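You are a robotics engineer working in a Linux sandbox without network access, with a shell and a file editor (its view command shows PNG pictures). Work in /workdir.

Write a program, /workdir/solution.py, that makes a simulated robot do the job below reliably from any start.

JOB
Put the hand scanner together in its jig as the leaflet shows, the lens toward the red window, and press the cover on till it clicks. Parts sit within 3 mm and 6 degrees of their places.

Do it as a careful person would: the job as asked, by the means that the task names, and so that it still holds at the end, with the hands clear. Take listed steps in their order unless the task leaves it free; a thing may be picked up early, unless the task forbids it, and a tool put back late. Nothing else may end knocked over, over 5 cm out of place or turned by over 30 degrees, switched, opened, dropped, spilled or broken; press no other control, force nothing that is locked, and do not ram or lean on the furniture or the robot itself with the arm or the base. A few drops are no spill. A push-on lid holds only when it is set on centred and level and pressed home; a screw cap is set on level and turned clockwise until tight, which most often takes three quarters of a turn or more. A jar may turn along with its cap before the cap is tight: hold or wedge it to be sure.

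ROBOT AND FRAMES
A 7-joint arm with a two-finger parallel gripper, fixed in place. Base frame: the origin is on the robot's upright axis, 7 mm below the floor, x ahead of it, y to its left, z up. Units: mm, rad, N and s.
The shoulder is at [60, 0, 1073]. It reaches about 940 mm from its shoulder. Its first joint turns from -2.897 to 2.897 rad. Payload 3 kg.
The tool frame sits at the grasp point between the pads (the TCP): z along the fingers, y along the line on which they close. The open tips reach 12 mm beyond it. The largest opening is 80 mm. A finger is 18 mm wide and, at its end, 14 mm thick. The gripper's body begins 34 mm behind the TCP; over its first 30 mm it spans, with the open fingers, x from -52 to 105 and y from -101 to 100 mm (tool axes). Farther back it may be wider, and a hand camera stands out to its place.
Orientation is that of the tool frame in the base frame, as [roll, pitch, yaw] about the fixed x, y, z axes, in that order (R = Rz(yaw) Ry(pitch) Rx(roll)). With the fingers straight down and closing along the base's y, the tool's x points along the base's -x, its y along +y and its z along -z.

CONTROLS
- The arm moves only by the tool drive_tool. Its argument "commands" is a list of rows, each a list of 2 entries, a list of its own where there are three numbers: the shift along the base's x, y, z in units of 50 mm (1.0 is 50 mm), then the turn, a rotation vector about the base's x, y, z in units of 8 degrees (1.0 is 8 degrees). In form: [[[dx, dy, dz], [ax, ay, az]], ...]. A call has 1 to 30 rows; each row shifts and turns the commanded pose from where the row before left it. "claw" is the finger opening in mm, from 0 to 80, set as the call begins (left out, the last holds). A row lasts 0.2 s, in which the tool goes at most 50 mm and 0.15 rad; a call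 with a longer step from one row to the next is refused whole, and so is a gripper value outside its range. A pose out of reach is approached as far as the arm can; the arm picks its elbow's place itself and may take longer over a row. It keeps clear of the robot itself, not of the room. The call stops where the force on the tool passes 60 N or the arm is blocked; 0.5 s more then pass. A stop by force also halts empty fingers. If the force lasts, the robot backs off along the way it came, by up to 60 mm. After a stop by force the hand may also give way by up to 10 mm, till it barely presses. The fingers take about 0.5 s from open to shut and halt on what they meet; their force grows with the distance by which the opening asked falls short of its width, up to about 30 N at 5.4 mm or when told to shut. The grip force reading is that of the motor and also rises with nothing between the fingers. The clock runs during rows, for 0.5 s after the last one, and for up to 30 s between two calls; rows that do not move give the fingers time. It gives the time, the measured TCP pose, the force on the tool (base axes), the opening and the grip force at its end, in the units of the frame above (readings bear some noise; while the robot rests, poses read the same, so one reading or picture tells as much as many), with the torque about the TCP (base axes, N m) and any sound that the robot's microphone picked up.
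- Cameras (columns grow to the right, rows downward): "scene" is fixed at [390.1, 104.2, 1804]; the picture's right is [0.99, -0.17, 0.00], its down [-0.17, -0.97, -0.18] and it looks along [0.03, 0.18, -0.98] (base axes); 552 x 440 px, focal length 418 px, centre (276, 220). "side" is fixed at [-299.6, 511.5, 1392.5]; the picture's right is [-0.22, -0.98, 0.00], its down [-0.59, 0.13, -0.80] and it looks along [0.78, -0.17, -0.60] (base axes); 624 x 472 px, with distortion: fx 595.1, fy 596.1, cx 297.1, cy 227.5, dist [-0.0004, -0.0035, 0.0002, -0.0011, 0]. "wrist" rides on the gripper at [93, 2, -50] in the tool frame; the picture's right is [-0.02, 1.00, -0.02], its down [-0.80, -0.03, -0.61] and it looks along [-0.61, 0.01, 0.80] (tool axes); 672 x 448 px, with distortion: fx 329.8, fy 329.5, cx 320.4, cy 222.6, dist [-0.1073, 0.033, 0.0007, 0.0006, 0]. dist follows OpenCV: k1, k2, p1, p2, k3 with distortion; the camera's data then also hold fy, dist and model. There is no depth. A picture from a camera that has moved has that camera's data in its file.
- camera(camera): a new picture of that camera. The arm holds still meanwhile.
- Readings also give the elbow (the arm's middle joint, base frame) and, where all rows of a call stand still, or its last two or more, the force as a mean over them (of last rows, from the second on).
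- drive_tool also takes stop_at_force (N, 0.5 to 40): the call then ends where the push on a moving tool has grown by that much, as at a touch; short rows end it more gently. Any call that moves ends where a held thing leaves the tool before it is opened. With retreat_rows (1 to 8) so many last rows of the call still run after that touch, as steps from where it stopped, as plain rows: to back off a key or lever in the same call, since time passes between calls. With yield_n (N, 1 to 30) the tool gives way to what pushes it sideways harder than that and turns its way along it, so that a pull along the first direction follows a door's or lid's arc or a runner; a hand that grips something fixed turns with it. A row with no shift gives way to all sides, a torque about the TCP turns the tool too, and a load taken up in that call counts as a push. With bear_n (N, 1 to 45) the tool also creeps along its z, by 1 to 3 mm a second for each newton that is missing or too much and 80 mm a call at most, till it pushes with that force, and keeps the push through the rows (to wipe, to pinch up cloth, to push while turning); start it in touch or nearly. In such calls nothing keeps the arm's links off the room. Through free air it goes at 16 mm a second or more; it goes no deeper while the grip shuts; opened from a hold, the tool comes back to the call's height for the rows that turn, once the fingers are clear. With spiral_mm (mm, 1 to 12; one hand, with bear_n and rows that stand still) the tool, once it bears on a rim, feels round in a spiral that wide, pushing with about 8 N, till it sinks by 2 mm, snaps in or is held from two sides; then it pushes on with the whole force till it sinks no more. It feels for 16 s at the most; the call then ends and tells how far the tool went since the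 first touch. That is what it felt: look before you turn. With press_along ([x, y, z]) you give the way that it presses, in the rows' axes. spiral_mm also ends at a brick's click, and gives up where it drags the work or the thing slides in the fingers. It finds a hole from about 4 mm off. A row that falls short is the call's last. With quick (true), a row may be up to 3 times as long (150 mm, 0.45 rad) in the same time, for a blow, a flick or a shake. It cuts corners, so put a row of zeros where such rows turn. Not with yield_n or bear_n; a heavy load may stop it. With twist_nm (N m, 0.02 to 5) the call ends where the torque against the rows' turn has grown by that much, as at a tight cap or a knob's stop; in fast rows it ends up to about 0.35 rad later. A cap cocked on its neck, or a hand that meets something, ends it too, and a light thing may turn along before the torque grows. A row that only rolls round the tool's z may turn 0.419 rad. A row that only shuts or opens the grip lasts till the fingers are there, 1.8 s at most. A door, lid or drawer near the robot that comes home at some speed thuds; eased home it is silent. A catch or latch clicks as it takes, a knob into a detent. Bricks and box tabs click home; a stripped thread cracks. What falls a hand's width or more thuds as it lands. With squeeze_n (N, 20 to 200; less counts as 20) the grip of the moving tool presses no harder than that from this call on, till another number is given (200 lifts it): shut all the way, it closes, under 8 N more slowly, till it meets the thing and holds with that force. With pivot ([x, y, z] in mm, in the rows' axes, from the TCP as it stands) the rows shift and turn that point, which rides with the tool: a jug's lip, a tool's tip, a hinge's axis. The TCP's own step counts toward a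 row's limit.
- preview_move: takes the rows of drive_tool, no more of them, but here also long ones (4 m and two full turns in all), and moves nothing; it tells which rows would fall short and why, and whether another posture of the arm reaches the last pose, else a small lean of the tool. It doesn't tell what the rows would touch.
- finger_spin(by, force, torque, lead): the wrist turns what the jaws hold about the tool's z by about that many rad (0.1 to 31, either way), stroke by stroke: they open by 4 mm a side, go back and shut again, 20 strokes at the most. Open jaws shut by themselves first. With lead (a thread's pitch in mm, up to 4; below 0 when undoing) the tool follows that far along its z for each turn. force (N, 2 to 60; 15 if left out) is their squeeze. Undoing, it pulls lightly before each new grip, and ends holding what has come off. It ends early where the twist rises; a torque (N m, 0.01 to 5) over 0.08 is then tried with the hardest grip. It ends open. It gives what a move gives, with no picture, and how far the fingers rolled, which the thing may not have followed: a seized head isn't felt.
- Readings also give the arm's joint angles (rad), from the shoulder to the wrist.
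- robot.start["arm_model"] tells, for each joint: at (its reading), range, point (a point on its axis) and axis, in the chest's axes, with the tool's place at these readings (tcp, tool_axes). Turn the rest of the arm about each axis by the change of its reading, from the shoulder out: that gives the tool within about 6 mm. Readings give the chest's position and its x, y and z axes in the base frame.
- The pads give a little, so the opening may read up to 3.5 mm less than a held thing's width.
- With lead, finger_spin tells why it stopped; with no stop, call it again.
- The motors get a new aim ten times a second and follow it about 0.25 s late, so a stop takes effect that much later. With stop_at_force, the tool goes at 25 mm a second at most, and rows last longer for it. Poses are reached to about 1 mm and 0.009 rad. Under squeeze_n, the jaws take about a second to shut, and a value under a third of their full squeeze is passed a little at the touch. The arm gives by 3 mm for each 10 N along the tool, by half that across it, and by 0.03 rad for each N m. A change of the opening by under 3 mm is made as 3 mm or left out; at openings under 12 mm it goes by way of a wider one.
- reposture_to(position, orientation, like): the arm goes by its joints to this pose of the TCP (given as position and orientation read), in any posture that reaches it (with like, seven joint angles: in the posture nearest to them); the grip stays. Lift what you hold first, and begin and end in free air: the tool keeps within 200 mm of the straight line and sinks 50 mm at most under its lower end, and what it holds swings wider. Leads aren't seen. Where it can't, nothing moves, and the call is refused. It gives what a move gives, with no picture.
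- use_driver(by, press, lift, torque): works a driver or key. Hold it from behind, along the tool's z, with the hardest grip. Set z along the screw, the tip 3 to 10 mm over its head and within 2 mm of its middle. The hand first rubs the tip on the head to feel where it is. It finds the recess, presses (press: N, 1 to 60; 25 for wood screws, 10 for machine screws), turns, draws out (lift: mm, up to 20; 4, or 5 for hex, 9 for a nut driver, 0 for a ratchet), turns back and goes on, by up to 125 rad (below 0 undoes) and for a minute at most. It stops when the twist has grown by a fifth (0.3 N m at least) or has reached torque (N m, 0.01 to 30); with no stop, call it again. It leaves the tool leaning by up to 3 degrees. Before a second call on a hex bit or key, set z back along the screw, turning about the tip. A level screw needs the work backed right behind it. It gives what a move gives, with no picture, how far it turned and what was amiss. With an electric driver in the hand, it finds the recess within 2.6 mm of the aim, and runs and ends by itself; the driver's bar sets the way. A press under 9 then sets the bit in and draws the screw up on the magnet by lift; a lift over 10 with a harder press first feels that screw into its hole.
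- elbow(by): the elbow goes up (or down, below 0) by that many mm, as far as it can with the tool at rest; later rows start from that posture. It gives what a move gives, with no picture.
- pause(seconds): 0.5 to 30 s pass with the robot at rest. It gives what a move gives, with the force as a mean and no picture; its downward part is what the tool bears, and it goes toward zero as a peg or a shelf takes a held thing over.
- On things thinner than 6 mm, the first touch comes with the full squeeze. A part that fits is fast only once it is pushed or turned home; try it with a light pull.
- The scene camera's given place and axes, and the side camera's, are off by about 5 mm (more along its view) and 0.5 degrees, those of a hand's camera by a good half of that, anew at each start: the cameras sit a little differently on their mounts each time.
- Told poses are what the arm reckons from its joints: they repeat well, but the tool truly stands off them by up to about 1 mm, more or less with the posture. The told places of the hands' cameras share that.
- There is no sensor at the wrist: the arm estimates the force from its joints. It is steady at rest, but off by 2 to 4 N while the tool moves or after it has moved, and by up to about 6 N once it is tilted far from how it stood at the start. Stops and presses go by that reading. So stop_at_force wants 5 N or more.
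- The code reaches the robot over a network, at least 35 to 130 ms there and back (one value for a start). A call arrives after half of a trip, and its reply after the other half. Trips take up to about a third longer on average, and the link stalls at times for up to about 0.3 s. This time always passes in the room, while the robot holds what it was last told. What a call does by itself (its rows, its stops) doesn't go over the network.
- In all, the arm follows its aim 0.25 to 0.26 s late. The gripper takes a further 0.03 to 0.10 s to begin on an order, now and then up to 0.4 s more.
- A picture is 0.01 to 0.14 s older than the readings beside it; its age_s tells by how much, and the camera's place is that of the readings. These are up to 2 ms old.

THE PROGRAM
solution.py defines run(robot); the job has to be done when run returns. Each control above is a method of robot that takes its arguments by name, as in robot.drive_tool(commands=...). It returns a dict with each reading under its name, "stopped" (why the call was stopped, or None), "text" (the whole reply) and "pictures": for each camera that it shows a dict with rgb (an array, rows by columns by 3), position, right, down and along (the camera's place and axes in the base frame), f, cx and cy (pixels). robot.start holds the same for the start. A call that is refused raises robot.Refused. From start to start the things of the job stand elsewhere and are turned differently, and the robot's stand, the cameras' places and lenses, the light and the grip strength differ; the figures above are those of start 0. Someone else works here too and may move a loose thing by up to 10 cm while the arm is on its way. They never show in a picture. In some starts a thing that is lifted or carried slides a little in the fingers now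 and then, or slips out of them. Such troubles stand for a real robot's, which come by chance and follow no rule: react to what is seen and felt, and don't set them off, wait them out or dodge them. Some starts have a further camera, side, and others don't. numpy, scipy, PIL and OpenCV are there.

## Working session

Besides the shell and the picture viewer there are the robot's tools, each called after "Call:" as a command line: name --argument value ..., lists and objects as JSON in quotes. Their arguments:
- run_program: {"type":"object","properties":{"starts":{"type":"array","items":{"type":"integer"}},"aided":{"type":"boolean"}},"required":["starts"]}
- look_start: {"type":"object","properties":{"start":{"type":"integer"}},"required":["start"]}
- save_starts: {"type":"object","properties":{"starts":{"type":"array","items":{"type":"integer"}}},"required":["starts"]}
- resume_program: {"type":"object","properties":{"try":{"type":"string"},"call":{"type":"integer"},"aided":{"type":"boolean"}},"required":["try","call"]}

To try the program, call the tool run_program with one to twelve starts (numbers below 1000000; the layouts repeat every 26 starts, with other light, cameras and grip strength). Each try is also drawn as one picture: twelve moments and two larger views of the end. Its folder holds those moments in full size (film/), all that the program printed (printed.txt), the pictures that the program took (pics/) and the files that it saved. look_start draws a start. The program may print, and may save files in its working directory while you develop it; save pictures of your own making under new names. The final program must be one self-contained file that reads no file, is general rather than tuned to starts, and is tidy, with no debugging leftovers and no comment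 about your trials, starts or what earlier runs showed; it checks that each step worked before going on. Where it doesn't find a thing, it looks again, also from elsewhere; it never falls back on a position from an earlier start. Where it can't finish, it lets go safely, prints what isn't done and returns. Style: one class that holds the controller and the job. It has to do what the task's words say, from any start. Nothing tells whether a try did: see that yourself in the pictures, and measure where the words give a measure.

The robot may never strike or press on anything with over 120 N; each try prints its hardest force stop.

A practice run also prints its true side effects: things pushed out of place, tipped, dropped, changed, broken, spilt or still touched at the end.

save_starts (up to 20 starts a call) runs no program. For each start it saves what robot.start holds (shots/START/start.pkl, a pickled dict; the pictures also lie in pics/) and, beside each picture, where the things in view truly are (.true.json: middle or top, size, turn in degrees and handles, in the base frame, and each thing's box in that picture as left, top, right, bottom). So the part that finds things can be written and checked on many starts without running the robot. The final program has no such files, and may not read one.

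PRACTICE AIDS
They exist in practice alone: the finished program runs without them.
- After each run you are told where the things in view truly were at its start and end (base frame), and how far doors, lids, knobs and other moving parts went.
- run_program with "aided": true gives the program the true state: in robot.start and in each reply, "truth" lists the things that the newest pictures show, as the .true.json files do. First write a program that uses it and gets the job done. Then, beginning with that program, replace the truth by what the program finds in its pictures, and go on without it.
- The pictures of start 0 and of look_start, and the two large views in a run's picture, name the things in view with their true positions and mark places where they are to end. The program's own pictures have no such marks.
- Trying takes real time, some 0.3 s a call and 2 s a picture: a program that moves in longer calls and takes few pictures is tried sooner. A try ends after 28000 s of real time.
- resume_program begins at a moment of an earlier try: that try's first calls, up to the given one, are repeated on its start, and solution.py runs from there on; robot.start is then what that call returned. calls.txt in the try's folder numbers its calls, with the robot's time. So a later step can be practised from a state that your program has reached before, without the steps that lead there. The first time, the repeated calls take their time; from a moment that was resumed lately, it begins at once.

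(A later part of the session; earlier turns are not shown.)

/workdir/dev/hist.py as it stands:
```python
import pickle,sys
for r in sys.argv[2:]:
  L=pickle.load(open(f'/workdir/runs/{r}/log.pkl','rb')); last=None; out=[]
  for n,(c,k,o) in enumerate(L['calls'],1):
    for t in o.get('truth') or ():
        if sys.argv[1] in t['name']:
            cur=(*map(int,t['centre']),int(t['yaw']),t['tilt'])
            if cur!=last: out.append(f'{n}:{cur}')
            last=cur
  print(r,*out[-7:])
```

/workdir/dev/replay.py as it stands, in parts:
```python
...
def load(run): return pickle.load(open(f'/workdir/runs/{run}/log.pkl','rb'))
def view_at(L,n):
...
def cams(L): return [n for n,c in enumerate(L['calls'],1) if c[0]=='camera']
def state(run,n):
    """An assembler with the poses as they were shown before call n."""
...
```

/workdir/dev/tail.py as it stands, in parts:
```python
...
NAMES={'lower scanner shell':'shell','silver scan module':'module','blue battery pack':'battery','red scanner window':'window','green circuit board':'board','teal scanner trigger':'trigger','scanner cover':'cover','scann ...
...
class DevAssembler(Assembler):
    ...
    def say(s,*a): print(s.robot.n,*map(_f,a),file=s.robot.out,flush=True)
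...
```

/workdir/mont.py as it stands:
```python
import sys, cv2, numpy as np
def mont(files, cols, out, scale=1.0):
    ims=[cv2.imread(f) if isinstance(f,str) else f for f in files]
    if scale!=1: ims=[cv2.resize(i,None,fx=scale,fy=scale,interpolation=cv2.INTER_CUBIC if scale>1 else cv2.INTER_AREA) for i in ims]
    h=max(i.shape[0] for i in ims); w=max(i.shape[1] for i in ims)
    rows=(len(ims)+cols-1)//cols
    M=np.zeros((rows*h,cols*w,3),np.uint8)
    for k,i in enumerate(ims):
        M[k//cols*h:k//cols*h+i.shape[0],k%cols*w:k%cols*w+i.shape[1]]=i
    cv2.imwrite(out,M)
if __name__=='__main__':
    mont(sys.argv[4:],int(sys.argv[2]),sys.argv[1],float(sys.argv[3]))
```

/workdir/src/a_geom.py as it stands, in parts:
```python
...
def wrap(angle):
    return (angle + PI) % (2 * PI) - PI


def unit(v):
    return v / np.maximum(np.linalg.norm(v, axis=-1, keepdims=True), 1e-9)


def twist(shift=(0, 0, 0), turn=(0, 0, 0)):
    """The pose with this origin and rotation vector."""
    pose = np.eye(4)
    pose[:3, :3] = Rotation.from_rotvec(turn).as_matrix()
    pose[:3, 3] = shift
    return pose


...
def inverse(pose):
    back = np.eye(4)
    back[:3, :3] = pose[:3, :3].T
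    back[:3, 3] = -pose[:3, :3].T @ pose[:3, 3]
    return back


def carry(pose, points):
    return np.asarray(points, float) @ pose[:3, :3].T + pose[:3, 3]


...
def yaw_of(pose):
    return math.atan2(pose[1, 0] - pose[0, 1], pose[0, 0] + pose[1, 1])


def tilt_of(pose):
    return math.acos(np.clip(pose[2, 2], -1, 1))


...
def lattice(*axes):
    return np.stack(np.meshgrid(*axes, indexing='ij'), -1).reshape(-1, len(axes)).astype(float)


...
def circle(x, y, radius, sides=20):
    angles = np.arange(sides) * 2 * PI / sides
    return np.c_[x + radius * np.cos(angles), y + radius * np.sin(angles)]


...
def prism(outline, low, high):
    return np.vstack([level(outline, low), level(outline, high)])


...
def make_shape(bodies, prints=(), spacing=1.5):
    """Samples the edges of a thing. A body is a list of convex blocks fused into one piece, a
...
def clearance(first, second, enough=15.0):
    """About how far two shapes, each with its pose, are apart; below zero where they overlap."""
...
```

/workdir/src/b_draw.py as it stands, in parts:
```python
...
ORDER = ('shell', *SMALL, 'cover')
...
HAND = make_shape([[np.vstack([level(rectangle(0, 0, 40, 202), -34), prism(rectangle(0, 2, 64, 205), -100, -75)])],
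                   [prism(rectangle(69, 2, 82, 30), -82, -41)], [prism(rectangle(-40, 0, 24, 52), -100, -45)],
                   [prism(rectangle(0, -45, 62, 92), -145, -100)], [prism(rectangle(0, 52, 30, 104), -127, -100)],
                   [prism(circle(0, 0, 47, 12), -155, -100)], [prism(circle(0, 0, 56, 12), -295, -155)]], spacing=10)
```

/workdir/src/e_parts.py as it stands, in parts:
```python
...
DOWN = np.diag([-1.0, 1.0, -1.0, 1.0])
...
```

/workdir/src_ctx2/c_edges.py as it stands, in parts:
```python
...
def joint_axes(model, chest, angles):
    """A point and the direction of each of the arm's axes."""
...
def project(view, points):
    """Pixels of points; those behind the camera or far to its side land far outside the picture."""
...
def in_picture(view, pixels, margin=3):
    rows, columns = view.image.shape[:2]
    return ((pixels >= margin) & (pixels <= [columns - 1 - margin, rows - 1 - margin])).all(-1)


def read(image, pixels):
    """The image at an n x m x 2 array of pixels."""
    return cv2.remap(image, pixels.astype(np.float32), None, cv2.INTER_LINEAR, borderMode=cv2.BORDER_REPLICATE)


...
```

```bash
cd /workdir && grep -n "grip " runs/017_start11/say.txt | tail -7; sed -n '/^220 TROUBLE/,$p' runs/017_start11/say.txt | cut -c1-120 | head -50; echo; grep -E "window" runs/017_start18/say.txt | cut -c1-150 | head -30; grep "^[0-9]* at\|bench" runs/017_start11/say.txt
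```

```text
126:179 grip 0.00 19.63 24.50 [1.0 1.2 2.8]
135:189 grip 0.00 19.63 23.10 [0.2 2.3 3.5]
144:199 grip 0.00 19.63 22.20 [0.0 1.2 3.7]
153:209 grip 0.00 19.63 23.30 [0.3 1.8 4.6]
162:219 grip 0.00 19.63 24.90 [2.4 1.4 8.8]
170:229 grip 19.20 19.63 32.00 [1.3 1.4 6.0]
197:252 grip 38.10 37.72 32.60 [-1.7 1.7 2.7]
220 TROUBLE the fingers did not close on the battery
221 PLAN battery 39.35 19.63 37.63 0 [0.0 37.5 39.5] 50.00 -103.69
223 refit battery 0.87 0.97 [-0.9 0.1 0.0] 1.37
225 refit battery 0.87 0.98 [0.0 -0.0 0.3] 1.42
225 still battery [1.0 1.0] 0.90
225 still trigger [0.9] 0.77
228 refit battery 0.86 0.99 [-0.0 0.1 -0.1] 1.38
229 grip 19.20 19.63 32.00 [1.3 1.4 6.0]
232 held battery 0.88 0.97 [0.3 -0.6 0.4] [0.3 0.5 -0.2]
233   !! out of reach, approached as far as the arm can: row 2 (row 2: joint 6 at its end (1 is at the shoulder); short 
233 TROUBLE the arm did not get where it was sent (out of reach)
234 tight route 7 10
235   !! out of reach, approached as far as the arm can: row 1 (row 1: joint 6 at its end (1 is at the shoulder); short 
235 TROUBLE the arm did not get where it was sent (out of reach)
236 tight route 7 10
237   !! out of reach, approached as far as the arm can: row 1 (row 1: joint 6 at its end (1 is at the shoulder); short 
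237 TROUBLE the arm did not get where it was sent (out of reach)
238 tight route 7 10
239   !! out of reach, approached as far as the arm can: row 1 (row 1: joint 6 at its end (1 is at the shoulder); short 
239 TROUBLE the arm did not get where it was sent (out of reach)
244 still cover [0.3 0.3] 0.13
244 GONE cover
244 still shell [0.7 0.8] 0.62
244 still module [0.8 0.8] 0.70
244 still window [0.8 0.7] 0.72
244 still board [0.6 0.6] 0.77
244 found cover 0.76 [true [-0.6 -0.5 -0.1] -0.3 0]
244 found battery 0.69 [true [-0.0 0.4 0.7] -89.8 90]
244 aside battery 20.91 [-136.6 48.0 34.5] 37.72 29.75
246 refit battery 0.86 0.87 [0.0 -0.0 0.3] 89.96
248 refit battery 0.86 0.92 [-0.4 -0.2 0.5] 89.88
248 still trigger [0.9 1.0] 0.74
248 still battery [0.9 0.9] 0.90
251 refit battery 0.62 0.82 [0.0 0.0 0.1] 89.95
252 grip 38.10 37.72 32.60 [-1.7 1.7 2.7]
255 held battery 0.82 0.88 [0.1 0.6 0.2] [0.6 -0.6 0.3]
255 tight route 7 10
258 held battery 0.78 0.89 [0.4 0.1 -0.2] [-0.2 0.1 -0.3]
261 aimed [0.0 -2.3 -0.5] [-0.0 -0.1 0.2]
262 lowered [-0.0 -0.1 -0.7] True [1.6 1.9 3.8]
264 PLAN battery 9.31 19.63 37.63 0 [-0.0 -3.6 39.7] 40.00 76.29
264 tight route 7 10
265   !! out of reach, approached as far as the arm can: row 5 (row 5: joint 6, 7 at its end (1 is at the shoulder); sho
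265 TROUBLE the arm did not get where it was sent (out of reach)
266 PLAN battery 9.31 19.63 37.63 0 [-0.0 -3.6 39.7] 40.00 76.29
266 tight route 7 10
267   !! out of reach, approached as far as the arm can: row 10 (row 10: the arm would meet the robot's body; short by 3
267 TROUBLE the arm did not get where it was sent (out of reach)
268 cpu 116.25

22 found window 0.85 [true [0.2 0.7 -0.5] 0.0 0]
25 at window [true [0.3 0.7 -0.3] 0.0 0]
79 PLAN window 5.14 2.94 20.94 9.76 [0.0 0.0 42.8] 0.00 90.00
81 refit window 0.92 0.90 [0.1 -0.3 -0.1] 0.40
83 refit window 0.90 0.95 [-0.2 -0.1 -0.2] 0.15
85 refit window 0.81 0.81 [-0.1 -0.0 0.1] 0.19
85 still window [0.9 0.8] 0.87
88 refit window 0.60 0.52 [-0.2 -0.1 0.0] 0.50
92 held window 0.83 0.99 [0.0 -1.3 -0.4] [-0.1 -0.0 0.0]
94 held window 0.82 0.85 [0.0 -0.2 -0.2] [0.3 0.0 0.2]
96 held window 0.85 0.88 [0.0 -0.2 0.0] [0.3 0.0 0.6]
101 held window 0.86 0.94 [0.0 -0.0 -0.1] [0.0 0.0 0.1]
107 refit window 0.81 0.75 [0.8 0.6 0.9] 4.84
107 sits window [[-0.1 0.5 0.5]] 4.81 True [true [-0.4 0.1 0.2] -0.2 5]
182 refit window 0.82 0.81 [0.2 0.2 -0.4] 0.79
182 sits window [[-0.2 0.8 -0.0]] 1.18 True [true [-0.0 0.4 -0.1] -0.3 1]
232 refit window 0.82 0.88 [-4.5 3.5 0.3] 6.19
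232 TROUBLE there is no way to take the window as it lies
233 TROUBLE there is no way to take the window as it lies
234 TROUBLE there is no way to take the window as it lies
235 TROUBLE there is no way to take the window as it lies
236 TROUBLE there is no way to take the window as it lies
237 TROUBLE there is no way to take the window as it lies
238 TROUBLE there is no way to take the window as it lies
239 TROUBLE there is no way to take the window as it lies
25 bench [-419.0 -141.0 419.0 244.0] leaflet [-1.6 113.3] 435.00 tray [323.7 -50.9]
25 at shell [true [-0.1 -0.6 0.9] -0.4 0]
25 at cover [true [-0.4 0.2 -0.2] -0.3 0]
25 at module [true [-0.5 -0.2 0.2] -0.3 0]
25 at window [true [-0.1 0.2 -0.1] 0.5 0]
25 at board [true [0.2 -0.6 0.2] 0.2 0]
25 at battery [true [0.5 -0.1 1.0] 180.0 0]
25 at trigger [true [-0.3 -0.2 0.5] -0.6 0]
```

View /workdir/runs/017_start11/film.png

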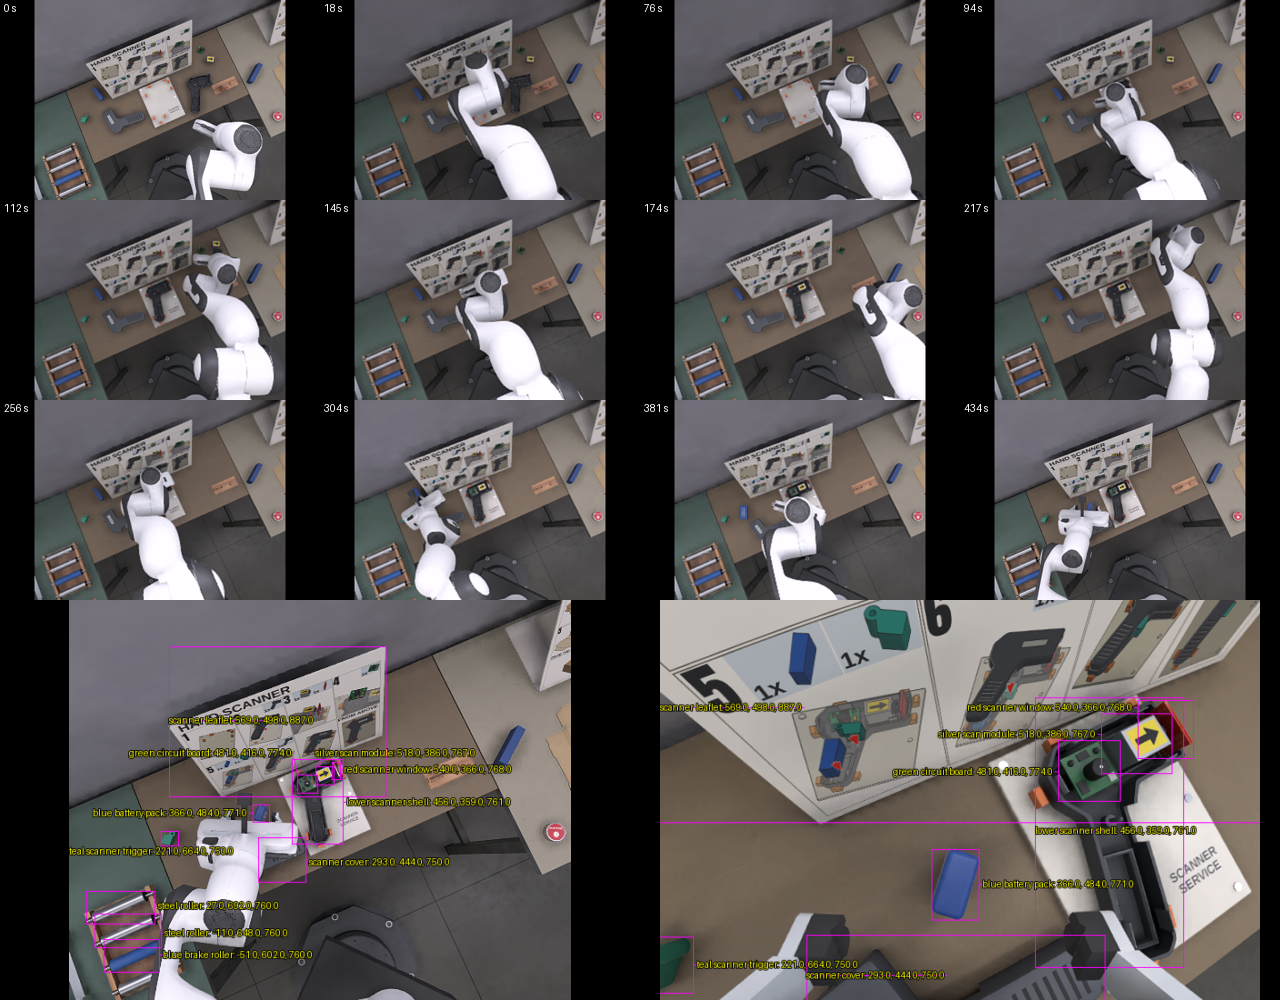

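```bash
cd /workdir && python3 dev/hist.py leaflet 017_start11 | cut -c1-400; python3 dev/hist.py cover 017_start11| cut -c1-300; cat > dev/joints.py <<'E'
from replay import *
L=load(sys.argv[1]); a,b=map(int,sys.argv[2:4]); J=L['jig']; np.set_printoptions(precision=2)
for n,(c,k,o) in enumerate(L['calls'],1):
    if a<=n<=b and c=='drive_tool':
        T=inverse(J)@twist(o['position'],Rotation.from_euler('xyz',o['orientation']).as_rotvec())
        print(n,len(k['commands']),T[:3,3].round(),'z',T[:3,2],'q',np.array(o['joint angles']),'F',np.round(o['contact_force']),o['grip_width'],(o['stopped'] or '')[:40])
E
cd dev; python3 joints.py 017_start11 160 170;python3 joints.py 017_start11 227 240; python3 - <<'E'
from replay import *
L=load('017_start11')
for n in (233,265,267): print(L['calls'][n-1][2]['text'][:900]); print()
E
```

```text
017_start11 1:(575, 498, 887, -41, 0) 166:(575, 500, 887, -42, 0) 176:(575, 501, 887, -42, 0) 186:(571, 498, 887, -43, 0) 196:(569, 498, 887, -44, 0)
017_start11 1:(313, 495, 750, 57, 0) 240:(293, 444, 750, 62, 0)
160 14 [ -8.  58. 147.] z [-0.04  0.03 -1.  ] q [ 0.92  0.38 -0.17  2.09  0.18  0.66 -1.13] F [-1.  0. -0.] 80.0 
162 24 [-264.  123.  150.] z [-0.15  0.75 -0.65] q [ 1.52  0.67 -0.42  2.14 -0.13 -0.48 -2.75] F [0. 1. 3.] 80.0 
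164 5 [-264.  121.   97.] z [-0.12  0.76 -0.64] q [ 1.57  0.82 -0.45  2.09 -0.04 -0.56 -2.73] F [-5. -4. 18.] 79.7 
166 3 [-264.  122.   78.] z [-0.14  0.75 -0.65] q [ 1.48  0.85 -0.34  2.06 -0.03 -0.58 -2.8 ] F [1. 1. 4.] 37.8 
167 10 [-265.  123.   73.] z [-0.15  0.74 -0.65] q [ 1.47  0.86 -0.34  2.05 -0.04 -0.57 -2.79] F [-0.  0.  4.] 37.8 
169 3 [-265.  123.   73.] z [-0.14  0.74 -0.65] q [ 1.48  0.86 -0.34  2.05 -0.02 -0.57 -2.79] F [-1.  1.  4.] 0.0 
170 3 [-265.  123.   73.] z [-0.14  0.74 -0.65] q [ 1.48  0.86 -0.34  2.05 -0.02 -0.57 -2.79] F [-1.  1.  3.] 38.1 
227 9 [-267.  122.   44.] z [-0.12  0.74 -0.66] q [ 1.56  0.96 -0.44  2.   -0.06 -0.57 -2.65] F [-0.  0.  3.] 37.8 
229 3 [-267.  122.   44.] z [-0.11  0.74 -0.66] q [ 1.57  0.96 -0.45  2.   -0.04 -0.57 -2.65] F [1. 1. 6.] 19.2 
230 2 [-267.  122.   50.] z [-0.11  0.74 -0.66] q [ 1.53  0.93 -0.39  2.02  0.   -0.56 -2.73] F [1. 2. 1.] 19.2 
231 4 [-267.  121.   80.] z [-0.11  0.74 -0.66] q [ 1.55  0.85 -0.41  2.06 -0.02 -0.53 -2.73] F [0. 2. 1.] 19.2 
233 17 [-267.   84.   94.] z [-0.11  0.74 -0.67] q [ 1.63  0.77 -0.45  2.21  0.02 -0.57 -2.75] F [2. 3. 1.] 19.2 
234 2 [-267.   84.  110.] z [-0.11  0.74 -0.67] q [ 1.64  0.72 -0.46  2.23  0.01 -0.55 -2.76] F [0. 2. 0.] 19.2 
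235 25 [-267.   65.  111.] z [-0.11  0.74 -0.67] q [ 1.68  0.69 -0.47  2.29  0.04 -0.58 -2.77] F [1. 1. 2.] 19.2 
236 1 [-267.   65.  111.] z [-0.11  0.74 -0.67] q [ 1.68  0.7  -0.48  2.29  0.04 -0.58 -2.77] F [1. 1. 2.] 19.2 
237 20 [-263.   64.  112.] z [-0.1   0.74 -0.67] q [ 1.68  0.69 -0.48  2.3   0.04 -0.58 -2.76] F [0. 2. 2.] 19.2 
238 1 [-263.   64.  112.] z [-0.1   0.74 -0.67] q [ 1.68  0.69 -0.48  2.3   0.04 -0.58 -2.76] F [0. 2. 2.] 19.2 
239 20 [-258.   64.  113.] z [-0.1   0.73 -0.67] q [ 1.68  0.68 -0.48  2.3   0.03 -0.57 -2.77] F [0. 1. 1.] 19.2 
240 30 [-106.  -19.  173.] z [-0.01  0.29 -0.96] q [ 1.9   0.16 -0.9   2.53  0.37  0.23 -0.72] F [-1.  2.  2.] 80.0 
time_s: 365.2
position: [310.1, 598.0, 831.1]
orientation: [3.123, -0.841, 1.025]
contact_force: [1.7, 2.8, 1.3]
moment: [-0.2, 0.52, -0.03]
grip_width: 19.2
gripper_force: 32.4
joint angles: [1.63, 0.766, -0.447, 2.206, 0.017, -0.572, -2.751]
elbow: [79.0, 274.0, 1249.0]
out of reach, approached as far as the arm can: row 2 (row 2: joint 6 at its end (1 is at the shoulder); short by 20.0 mm and 0.0 rad)
joints allow a turn about the tool's z of: [5.061, -1.047]
chest position: [-0.0, -0.1, 1073.0]
chest axes: [[1.0, 0.0, 0.0], [0.0, 1.0, 0.0], [0.0, 0.0, 1.0]]

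time_s: 426.9
position: [361.4, 473.6, 828.6]
orientation: [-3.005, -0.797, 1.199]
contact_force: [1.2, 2.0, 2.4]
moment: [-0.17, 0.16, 0.09]
grip_width: 80.0
gripper_force: 0.0
joint angles: [0.176, 0.744, 0.688, 2.475, -0.199, -0.567, -3.62]
elbow: [308.0, 96.9, 1261.9]
out of reach, approached as far as the arm can: row 5 (row 5: joint 6, 7 at its end (1 is at the shoulder); short by 3.0 mm and 0.052 rad)
joints allow a turn about the tool's z of: [6.283, -0.175]
chest position: [-0.0, -0.1, 1073.0]
chest axes: [[1.0, 0.0001, 0.0], [-0.0001, 1.0, 0.0], [0.0, 0.0, 1.0]]

time_s: 433.0
position: [349.0, 480.2, 877.0]
orientation: [3.122, -0.735, 0.398]
contact_force: [-0.4, 1.5, 1.4]
moment: [-0.16, 0.17, -0.14]
grip_width: 80.0
gripper_force: 0.1
joint angles: [2.281, 0.831, -0.953, 2.311, 1.346, -0.044, -3.267]
elbow: [-63.0, 245.0, 1251.0]
out of reach, approached as far as the arm can: row 10 (row 10: the arm would meet the robot's body; short by 3.0 mm and 0.07 rad)
joints allow a turn about the tool's z of: [0.0, -2.793]
chest position: [-0.1, -0.2, 1073.0]
chest axes: [[1.0, 0.0002, 0.0], [-0.0002, 1.0, 0.0001], [0.0, -0.0001, 1.0]]
```

```bash
cd /workdir/dev && cat > t12.py <<'E'
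from replay import *
a,L=state(sys.argv[1],int(sys.argv[2])); a.poses={**L['first'],**a.poses}
known={**a.fixtures,**{n:(a.shapes[n],x) for n,x in a.poses.items()}}
for n in map(int,sys.argv[2:]):
    o=L['calls'][n-1][2]; t=twist(o['position'],Rotation.from_euler('xyz',o['orientation']).as_rotvec()); T=inverse(a.jig)@t
    np.set_printoptions(precision=2)
    print(n,T[:3,3],'x',T[:3,0],'y',T[:3,1],sorted((round(clearance((HAND,t),k),1),m) for m,k in known.items())[:2],'F',a.jig[:3,:3].T@o['contact_force'],'M',a.jig[:3,:3].T@o['moment'])
print((inverse(a.jig)@a.poses['battery'])[:3,3],math.degrees(yaw_of(inverse(a.jig)@a.poses['battery'])))
E
python3 t12.py 017_start11 162 164 166 167 174 184 227
```

```text
162 [-263.73  123.32  150.33] x [-0.13  0.63  0.76] y [0.98 0.2  0.  ] [(15.0, 'battery'), (15.0, 'bench')] F [-0.43  0.95  2.7 ] M [-0.4   0.1   0.03]
164 [-264.38  121.02   97.13] x [-0.13  0.62  0.77] y [0.98 0.18 0.02] [(15.0, 'battery'), (15.0, 'bench')] F [-1.14 -6.59 18.5 ] M [-0.04 -0.54 -0.51]
166 [-264.5   122.38   77.63] x [-0.13  0.64  0.76] y [0.98 0.19 0.  ] [(15.0, 'battery'), (15.0, 'bench')] F [-0.34  1.3   3.5 ] M [-0.47  0.31  0.05]
167 [-264.7   122.6    72.63] x [-0.13  0.64  0.76] y [ 0.98  0.19 -0.  ] [(15.0, 'battery'), (15.0, 'bench')] F [-0.27  0.16  4.5 ] M [-0.38  0.29  0.05]
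174 [-265.61  120.61   91.93] x [-0.13  0.63  0.76] y [0.98 0.19 0.01] [(15.0, 'battery'), (15.0, 'bench')] F [-1.51 -0.4   6.7 ] M [-0.32 -0.08 -0.16]
184 [-265.43  121.16   91.23] x [-0.12  0.64  0.76] y [0.98 0.19 0.  ] [(15.0, 'battery'), (15.0, 'bench')] F [-1.71 -0.17  4.5 ] M [-0.21  0.18 -0.25]
227 [-266.59  121.88   44.13] x [-0.12  0.65  0.75] y [0.99 0.17 0.01] [(np.float64(8.3), 'cover'), (np.float64(12.8), 'leaflet')] F [-0.48  0.24  2.6 ] M [-0.32  0.29  0.05]
[-270.17  159.45    0.2 ] -168.80455270880597
```

```bash
cd /workdir/dev && cat > t13.py <<'E'
from replay import *
import glob
R=[]
for r in sorted(glob.glob('/workdir/runs/01[467]_start*')):
    L=load(os.path.basename(r)); S=np.array([60,0,1073.])
    for n,(c,k,o) in enumerate(L['calls'],1):
        if c!='drive_tool': continue
        t=twist(o['position'],Rotation.from_euler('xyz',o['orientation']).as_rotvec()); R.append((os.path.basename(r),n,t,np.array(o['joint angles']),np.array(o['elbow']),'out of reach' in o['text']))
pickle.dump(R,open('/workdir/dev/joints.pkl','wb'))
E
python3 t13.py; cat > t14.py <<'E'
from replay import *
R=pickle.load(open('/workdir/dev/joints.pkl','rb')); S=np.array([60,0,1073.]); D=[]
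for r,n,t,q,e,bad in R:
    x,z=t[:3,0],t[:3,2]; w=t[:3,3]-207*z-S; out=unit(w-(w@z)*z); W=w-88*out; d=np.linalg.norm(W)
    q6=math.atan2(W@out,W@z)-math.acos(np.clip((392.8**2+d*d-326.6**2)/(2*392.8*d),-1,1))-.2116
    q7=math.atan2(out@t[:3,1],-out@x); nrm=np.cross(out,z); h=unit(np.cross((0,0,1),W)); sw=math.atan2(np.cross(h,nrm)@unit(W),h@nrm)
    nr=unit(np.cross(e-S,W)); sa=math.atan2(np.cross(h,nr)@unit(W),h@nr)
    D.append((sw,sa,q[4],q6,q[5]-q6,wrap(q[6]-q7),d,e[2],bad,tilt_of(t@DOWN)))
D=np.array(D); np.set_printoptions(precision=2); s=np.sign(D[:,0])
for lo,hi in ((0,.1),(.1,.3),(.3,.5),(.5,.7),(.7,1),(1,1.5),(1.5,4)):
  for a,b in ((-2,-.3),(-.3,.3),(.3,.8),(.8,4)):
    m=(abs(D[:,0])>=lo)&(abs(D[:,0])<hi)&(D[:,3]>a)&(D[:,3]<=b)
    if m.any(): print((lo,hi),(a,b),m.sum(),'swivel',np.percentile((D[:,1]*s)[m],[0,50,100]),'q5',np.percentile((D[:,2]*s)[m],[0,50,100]),'dq6',np.percentile(D[m,4],[0,100]),'dq7',np.percentile((D[:,5]*s)[m],[0,100]),'bad',int(D[m,8].sum()))
print(D[D[:,8]==0,6].max())
for (r,n,t,q,e,bad),x in zip(R,D):
    if bad and 'start11' not in r: print(r,n,q,x[[0,3,6]])
E
python3 t14.py
```

```text
(0, 0.1) (-0.3, 0.3) 146 swivel [-1.15 -0.03  0.85] q5 [-1.36  0.31  1.61] dq6 [-0.    0.84] dq7 [-1.12  0.89] bad 0
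(0, 0.1) (0.3, 0.8) 1878 swivel [-1.13 -0.    1.11] q5 [-1.32  0.02  1.43] dq6 [-0.    0.76] dq7 [-0.9   0.87] bad 0
(0, 0.1) (0.8, 4) 391 swivel [-0.82  0.06  0.83] q5 [-0.85 -0.05  0.88] dq6 [-0.    0.19] dq7 [-0.4   0.44] bad 0
(0.1, 0.3) (-2, -0.3) 47 swivel [0.19 0.25 0.69] q5 [-2.41  0.02  0.13] dq6 [-0.   0.7] dq7 [-0.17  2.1 ] bad 7
(0.1, 0.3) (-0.3, 0.3) 26 swivel [-0.1  -0.08  0.35] q5 [-0.32  0.76  1.5 ] dq6 [0.01 0.2 ] dq7 [-1.22  0.23] bad 0
(0.1, 0.3) (0.3, 0.8) 120 swivel [-0.51 -0.03  1.1 ] q5 [-1.1   0.28  0.91] dq6 [-0.    0.38] dq7 [-0.6   0.63] bad 0
(0.1, 0.3) (0.8, 4) 80 swivel [-0.77 -0.01  0.65] q5 [-0.58  0.12  0.91] dq6 [0.   0.31] dq7 [-0.55  0.37] bad 0
(0.3, 0.5) (-2, -0.3) 17 swivel [0.15 0.32 0.75] q5 [-2.5  -0.03  0.06] dq6 [-0.06  0.81] dq7 [-0.1   2.15] bad 4
(0.3, 0.5) (-0.3, 0.3) 24 swivel [0.07 0.42 0.77] q5 [-0.91  0.14  1.3 ] dq6 [-0.05  0.13] dq7 [-1.26  0.7 ] bad 0
(0.3, 0.5) (0.3, 0.8) 28 swivel [-0.5  -0.04  0.45] q5 [-0.15  0.45  1.05] dq6 [-0.    0.21] dq7 [-0.53  0.09] bad 0
(0.3, 0.5) (0.8, 4) 2 swivel [-0.03  0.02  0.06] q5 [0.39 0.43 0.46] dq6 [0.04 0.05] dq7 [-0.19 -0.18] bad 0
(0.5, 0.7) (-2, -0.3) 11 swivel [0.38 0.5  0.53] q5 [-0.68 -0.58 -0.2 ] dq6 [-0.05 -0.01] dq7 [0.24 0.67] bad 1
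(0.5, 0.7) (-0.3, 0.3) 10 swivel [0.09 0.22 0.8 ] q5 [-1.35  1.04  1.05] dq6 [-0.03  0.19] dq7 [-0.74  1.15] bad 1
(0.5, 0.7) (0.3, 0.8) 18 swivel [-0.37  0.08  0.51] q5 [0.35 0.65 1.11] dq6 [0.02 0.22] dq7 [-0.35 -0.18] bad 0
(0.5, 0.7) (0.8, 4) 2 swivel [-0.28  0.01  0.3 ] q5 [0.46 0.7  0.95] dq6 [0.05 0.33] dq7 [-0.56 -0.23] bad 0
(0.7, 1) (-0.3, 0.3) 7 swivel [-0.19 -0.19 -0.17] q5 [1.63 1.77 1.81] dq6 [0.72 0.84] dq7 [-0.98 -0.95] bad 0
(0.7, 1) (0.3, 0.8) 21 swivel [-0.33  0.32  0.55] q5 [0.35 0.46 1.34] dq6 [0.02 0.59] dq7 [-0.7  -0.22] bad 0
(1, 1.5) (-2, -0.3) 7 swivel [0.88 0.93 0.93] q5 [-1.01 -1.01 -1.  ] dq6 [-0.2 -0.2] dq7 [1.19 1.22] bad 0
708.8766457068531
```

```bash
cd /workdir && python3 dev/hist.py window 016_start5 016_start9 016_start10 017_start1{1,2,3,4,5,6,7,8} | python3 -c "
import sys,re
for l in sys.stdin:
    p=re.findall(r'\d+:\([^)]*\)',l); print(l.split()[0],*p[-4:])"; python3 dev/see.py 017_start18 100 240 window; cat > dev/ends.py <<'E'
from replay import *
import glob
for r in sorted(glob.glob(f'/workdir/runs/{sys.argv[1]}_start*')):
    L=load(os.path.basename(r)); T={}
    for c in L['calls']:
        for t in c[2].get('truth') or (): T[NAMES.get(t['name'])]=t
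    print(os.path.basename(r),{n:T[n]['tilt'] for n in ORDER if n in T})
E
cd dev; python3 ends.py 017
```

```text
016_start5 248:(393, 537, 776, -36, 0) 288:(394, 537, 776, -36, 0) 289:(394, 537, 777, -36, 0) 291:(393, 537, 776, -37, 0)
016_start9 115:(426, 570, 775, 144, 1) 117:(426, 570, 766, 144, 0) 167:(427, 570, 766, 144, 0) 188:(426, 570, 766, 144, 0)
016_start10 222:(583, 428, 775, 138, 2) 223:(581, 427, 774, 137, 0) 348:(582, 427, 774, 137, 0) 361:(582, 427, 774, 138, 0)
017_start11 110:(540, 366, 782, -43, 0) 111:(540, 366, 778, -43, 0) 113:(540, 366, 768, -41, 1) 114:(540, 366, 768, -41, 0)
017_start12 95:(513, 453, 785, -48, 1) 96:(513, 453, 779, -48, 1) 98:(513, 453, 770, -49, 0) 196:(513, 454, 770, -49, 0)
017_start13 124:(460, 588, 765, -30, 9) 145:(461, 588, 765, -30, 9) 220:(465, 586, 765, -30, 9) 221:(463, 587, 765, -29, 0)
017_start14 193:(530, 360, 765, 121, 0) 218:(531, 361, 765, 121, 0) 220:(530, 361, 765, 121, 0) 246:(531, 361, 765, 121, 0)
017_start15 187:(558, 348, 761, -49, 0) 218:(559, 348, 761, -49, 0) 219:(559, 348, 761, -49, 1) 227:(559, 348, 761, -49, 0)
017_start16 206:(374, 388, 764, 144, 0) 231:(373, 389, 764, 144, 0) 261:(373, 388, 764, 144, 1) 262:(373, 389, 764, 144, 0)
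017_start17 272:(691, 407, 770, -49, 0) 273:(692, 407, 770, -49, 0) 287:(692, 408, 770, -49, 0) 288:(692, 407, 770, -49, 0)
017_start18 178:(625, 500, 781, -53, 1) 185:(625, 500, 781, -53, 0) 191:(625, 500, 781, -54, 0) 221:(624, 501, 781, -53, 0)
017_start11 {'shell': 0, 'module': 0, 'window': 0, 'board': 0, 'battery': 90, 'trigger': 0, 'cover': 0}
017_start12 {'shell': 0, 'module': 0, 'window': 0, 'board': 0, 'battery': 0, 'trigger': 4, 'cover': 0}
017_start13 {'shell': 0, 'module': 0, 'window': 0, 'board': 0, 'battery': 0, 'trigger': 4, 'cover': 0}
017_start14 {'shell': 0, 'module': 0, 'window': 0, 'board': 0, 'battery': 0, 'trigger': 4, 'cover': 0}
017_start15 {'shell': 0, 'module': 0, 'window': 0, 'board': 0, 'battery': 0, 'trigger': 4, 'cover': 0}
017_start16 {'shell': 0, 'module': 0, 'window': 0, 'board': 0, 'battery': 0, 'trigger': 4, 'cover': 0}
017_start17 {'shell': 0, 'module': 0, 'window': 0, 'board': 0, 'battery': 0, 'trigger': 4, 'cover': 0}
017_start18 {'shell': 0, 'module': 0, 'window': 0, 'board': 0, 'battery': 0, 'trigger': 4, 'cover': 0}
```

View /workdir/v/a.png

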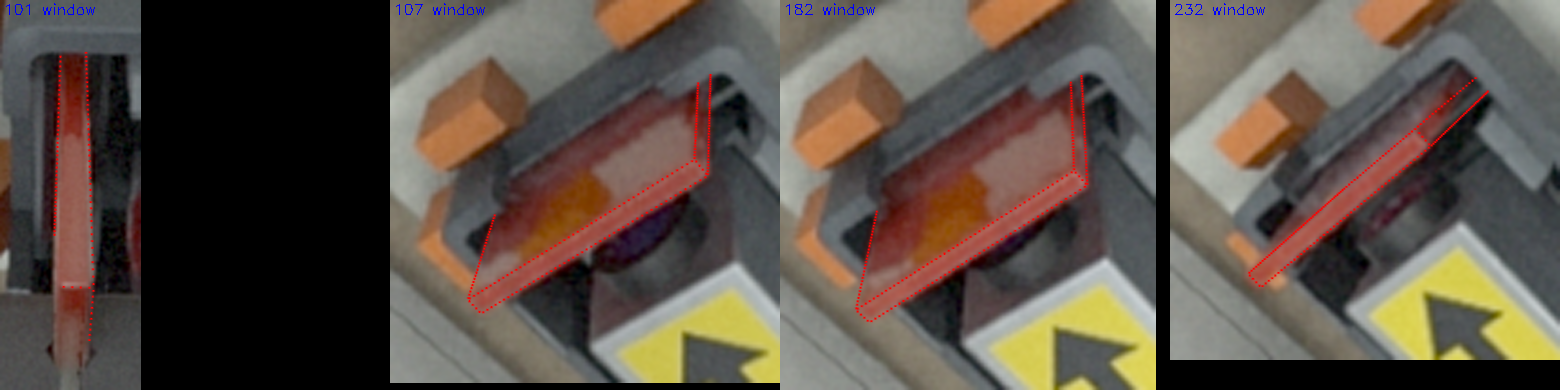

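```bash
cd /workdir/dev && cat > t15.py <<'E'
from replay import *
from mont import mont
ims=[]
for r in ('017_start12','017_start13','017_start14','017_start15','017_start16','017_start17','016_start10','016_start9'):
    L=load(r); k=L['size']; best={}
    shown=[(n,p) for n,name,p,_ in L['shown'] if name=='battery']+[(n,L['first']['battery']) for n in cams(L) if n<23]
    for n,p in shown:
        v=view_at(L,n)
        for side in (1,-1):
            e=carry(inverse(p),v.pose[:3,3])-(0,0,20); s=side*e[0]/np.linalg.norm(e)**3
            if in_picture(v,project(v,p[:3,3]),40) and s>best.get(side,(0,))[0] and np.linalg.norm(carry(inverse(L['jig']),p[:3,3])-(-38,-44,10))>20: best[side]=(s,v,p)
    for side,(s,v,p) in best.items():
        pts=lattice([side*10.15],side*np.arange(-38,38,.2),np.arange(42,-2,-.2)).reshape(380,220,3).transpose(1,0,2)*k
        im=cv2.remap(v.rgb[:,:,::-1].copy(),project(v,carry(p,pts)).astype(np.float32),None,cv2.INTER_CUBIC); cv2.putText(im,f'{r[9:]} {side} {v.n}',(3,14),0,.5,(0,0,255),1); ims.append(im)
mont(ims,4,'/workdir/v/a.png')
E
python3 t15.py
```

```text
(no output)
```

View /workdir/v/a.png

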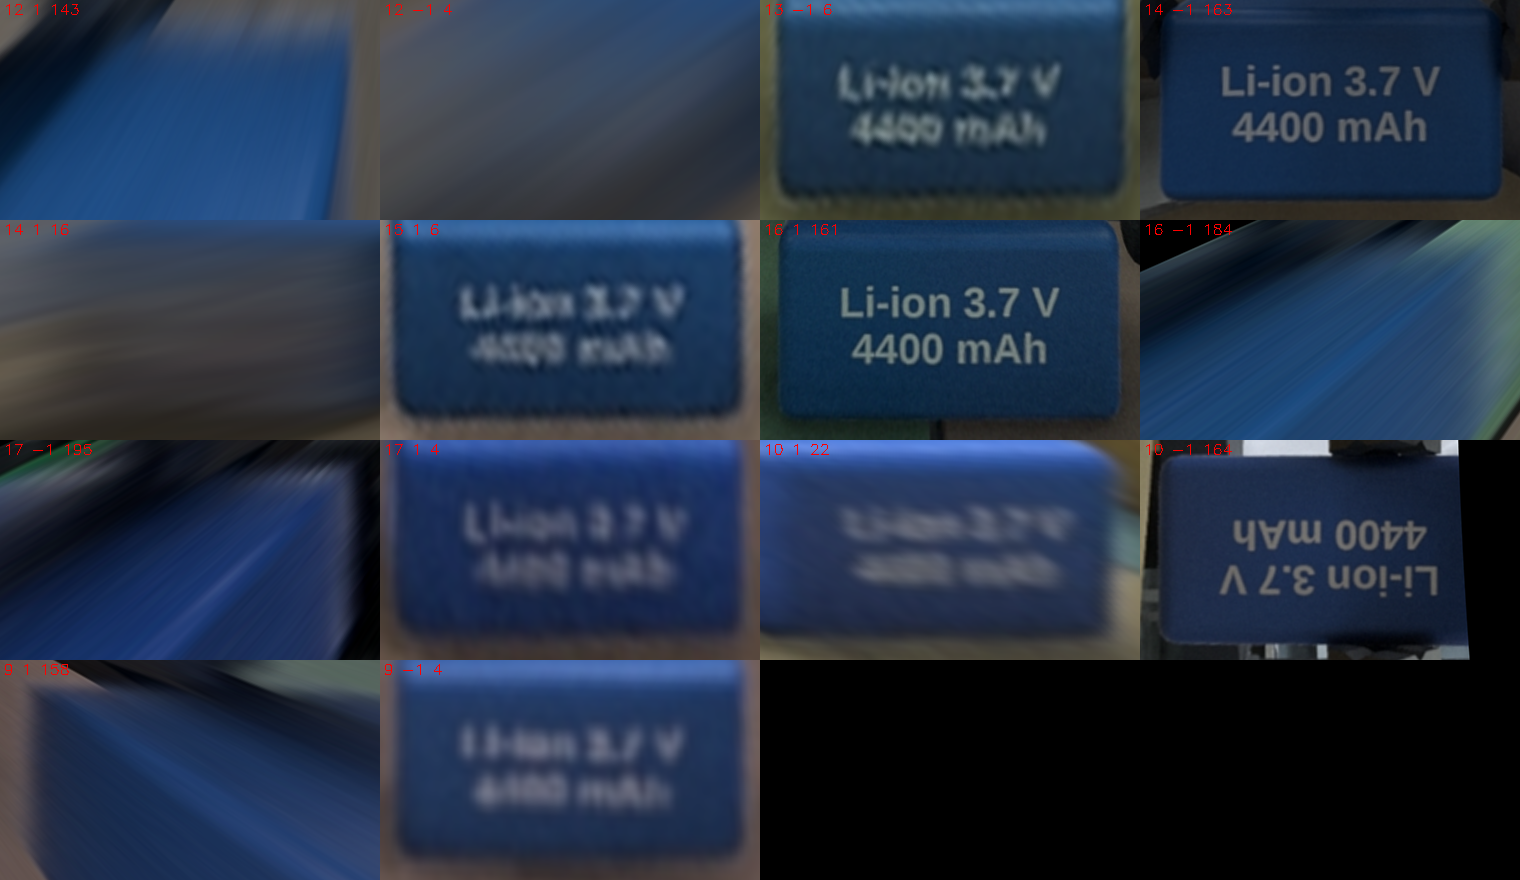

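```bash
cd /workdir/dev && cat > slips.py <<'E'
from replay import *
import glob
for r in sorted(glob.glob(f'/workdir/runs/{sys.argv[1]}_start*')):
    if 'left the tool' not in open(r+'/say.txt').read(): continue
    L=load(os.path.basename(r)); J=inverse(L['jig']); g=None
    for n,(c,k,o) in enumerate(L['calls'],1):
        if c!='drive_tool': continue
        if k.get('claw')==0 and o['grip_width']>1: g=o
        if 'left the tool' in (o['stopped'] or ''):
            name=[x[1] for x in L['shown'] if x[0]<n and x[1]!='shell' or x[0]<min(n,45)][-1]
            t=[t for c in L['calls'][n:n+14] for t in c[2].get('truth') or () if NAMES.get(t['name'])==name]
            print(os.path.basename(r),n,name,'dt',round(o['time_s']-g['time_s'],1),'from',carry(J,g['position']).round(),'at',carry(J,o['position']).round(),'->',(carry(J,t[-1]['centre']).round(),t[-1]['tilt']) if t else '')
E
python3 slips.py '01[4-7]'
```

```text
014_start3 145 board dt 6.5 from [207.   6.  19.] at [94. 28. 86.] -> (array([101.,  15.,   8.]), 0)
014_start3 168 board dt 1.7 from [101.  13.  16.] at [101.  13.  51.] -> (array([100.,  13.,   8.]), 0)
016_start10 142 battery dt 3.9 from [-347.  -15.   39.] at [-252.  -22.   92.] -> (array([-296.,  -30.,    9.]), 90)
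016_start10 268 trigger dt 4.8 from [-385.   54.   29.] at [-102.   19.  109.] -> (array([-162.,   65.,   12.]), 0)
016_start10 317 cover dt 3.7 from [198. -41.  27.] at [198. -42. 128.] -> (array([166., -21.,  12.]), 0)
017_start16 63 module dt 12.0 from [-119.  -47.   32.] at [ 28.  54. 110.] -> (array([26., 56., 28.]), 0)
017_start16 166 battery dt 3.8 from [-421.  182.   34.] at [-422.   71.   96.] -> (array([-427.,  126.,   18.]), 0)
```

```bash
cd /workdir/dev && cat > t16.py <<'E'
from replay import *
import glob
def cyl(r,lo,hi): return prism(circle(0,0,r,12),lo,hi)
W=make_shape([[np.vstack([cyl(52,-45,100),cyl(35,100,130)])]],spacing=10)
FA=make_shape([[np.vstack([cyl(55,-55,100)+(-260,0,0),cyl(50,40,110)])]],spacing=10)
for r in sorted(glob.glob(f'/workdir/runs/{sys.argv[1]}_start*')):
    L=load(os.path.basename(r)); S=L['start']; out=[]
    for n,(c,k,o) in enumerate(L['calls'],1):
        if c!='drive_tool': continue
        A=joint_axes(S['arm_model'],twist(S['chest position']),o['joint angles']); p,z=A[5]; x=A[4][1]
        T=np.eye(4); T[:3,:3]=np.c_[x,np.cross(z,x),z]; T[:3,3]=p
        out.append(min((round(clearance((s,T),L['fixtures'][f],80)),n,f) for s in (W,FA) for f in ('leaflet','wall','bench')))
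    print(os.path.basename(r),sorted(out)[:3])
E
python3 t16.py '01[67]'
```

```text
016_start10 [(80, 1, 'bench'), (80, 3, 'bench'), (80, 5, 'bench')]
016_start5 [(68, 90, 'leaflet'), (68, 92, 'leaflet'), (71, 93, 'leaflet')]
016_start6 [(80, 1, 'bench'), (80, 3, 'bench'), (80, 5, 'bench')]
016_start7 [(80, 1, 'bench'), (80, 3, 'bench'), (80, 5, 'bench')]
016_start8 [(80, 1, 'bench'), (80, 3, 'bench'), (80, 5, 'bench')]
016_start9 [(80, 1, 'bench'), (80, 3, 'bench'), (80, 5, 'bench')]
017_start11 [(10, 262, 'bench'), (10, 263, 'bench'), (12, 260, 'bench')]
017_start12 [(64, 109, 'leaflet'), (65, 111, 'leaflet'), (66, 112, 'leaflet')]
017_start13 [(55, 109, 'bench'), (56, 111, 'bench'), (62, 112, 'bench')]
017_start14 [(34, 203, 'leaflet'), (34, 205, 'leaflet'), (36, 206, 'leaflet')]
017_start15 [(56, 110, 'leaflet'), (56, 112, 'leaflet'), (58, 113, 'leaflet')]
017_start16 [(5, 129, 'leaflet'), (5, 131, 'leaflet'), (8, 132, 'leaflet')]
017_start17 [(80, 1, 'bench'), (80, 3, 'bench'), (80, 5, 'bench')]
017_start18 [(80, 1, 'bench'), (80, 3, 'bench'), (80, 5, 'bench')]
```

```bash
cd /workdir/dev && for x in "017_start13 109" "017_start15 110" "017_start16 129" "017_start14 203" "017_start11 262"; do set -- $x; python3 joints.py $1 $2 $2; done; grep PLAN ../runs/017_start1[356]/say.txt | cut -c9-100
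```

```text
109 8 [392.  97.  17.] z [ 0.6   0.23 -0.76] q [ 0.72  1.33 -0.22  0.91 -0.65  0.52 -1.76] F [ 0.  2. -1.] 31.5 
110 9 [330. 101.  14.] z [ 0.  0. -1.] q [ 0.36  1.04 -0.17  1.31  0.2   0.81 -2.88] F [-1.  0.  2.] 30.4 
129 8 [256. 153.  21.] z [-0.26  0.21 -0.94] q [ 0.74  0.78 -0.21  1.82  0.87  0.63 -2.  ] F [-0.  0. -1.] 30.9 
203 9 [-269.  143.   25.] z [ 0.  0. -1.] q [ 1.09  1.19 -0.05  0.97  0.06  0.98  1.08] F [ 2.  0. -0.] 49.9 
262 5 [-141.   26.   43.] z [-0.63  0.61 -0.49] q [-0.03  1.14  0.63  2.23 -1.01 -0.57 -3.62] F [2. 2. 4.] 38.1 stopped in row 4: the force on the tool 
017_start13/say.txt:25 PLAN shell 0.56 41.45 59.45 0 [-22.9 5.6 16.8] 0.00 76.20
017_start13/say.txt:50 PLAN module 1.78 37.49 55.49 0 [2.5 -2.7 32.6] 0.00 89.97
017_start13/say.txt:74 PLAN window 5.37 2.70 20.70 8.86 [0.0 0.0 40.7] 0.00 89.98
017_start13/say.txt:103 PLAN board 18.27 13.16 31.16 0 [-5.8 -7.8 18.5] 40.00 -135.04
017_start13/say.txt:128 PLAN battery 1.63 18.29 36.29 0 [0.0 4.5 35.6] 0.00 76.34
017_start13/say.txt:187 PLAN trigger 3.33 20.37 38.37 0 [18.0 -6.1 28.1] 0.00 166.39
017_start13/say.txt:231 PLAN cover 2.41 41.45 59.45 0 [-22.9 5.6 24.8] 0.00 76.26
017_start15/say.txt:25 PLAN shell 0.56 39.84 57.84 0 [-22.0 5.4 15.9] 0.00 76.20
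017_start15/say.txt:50 PLAN module 2.13 36.03 54.03 0 [2.4 -2.6 31.3] 0.00 90.00
017_start15/say.txt:77 PLAN window 5.79 2.60 20.60 8.46 [0.0 0.0 40.3] 0.00 90.00
017_start15/say.txt:104 PLAN board 6.30 12.65 30.65 0 [0.0 -1.9 16.8] 0.00 89.95
017_start15/say.txt:129 PLAN battery 1.97 17.58 35.58 0 [0.0 4.3 34.2] 0.00 76.24
017_start15/say.txt:170 PLAN trigger 3.43 19.58 37.58 0 [17.3 -5.9 27.2] 0.00 166.00
017_start15/say.txt:198 PLAN cover 1.88 39.84 57.84 0 [-26.8 -14.0 15.9] 0.00 -103.76
017_start16/say.txt:25 PLAN shell 0.56 40.33 58.33 0 [-22.3 5.4 16.2] 0.00 -103.80
017_start16/say.txt:50 PLAN module 2.47 36.47 54.47 0 [2.5 -2.6 31.7] 0.00 90.03
017_start16/say.txt:70 PLAN module 2.26 36.47 54.47 0 [2.5 -2.6 31.7] 0.00 90.03
017_start16/say.txt:95 PLAN window 6.16 2.63 20.63 8.58 [0.0 0.0 40.7] 0.00 90.53
017_start16/say.txt:123 PLAN board 16.63 12.80 30.80 0 [3.1 -5.0 20.6] 20.00 135.52
017_start16/say.txt:154 PLAN battery 4.70 61.73 79.73 0 [0.0 0.0 34.6] 0.00 166.79
017_start16/say.txt:173 PLAN battery 1.84 17.80 35.80 0 [0.0 4.4 34.6] 0.00 76.79
017_start16/say.txt:213 PLAN trigger 3.38 19.82 37.82 0 [17.5 -6.0 27.5] 0.00 166.75
017_start16/say.txt:242 PLAN cover 1.90 40.33 58.33 0 [-27.1 -14.1 16.2] 0.00 76.28
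```

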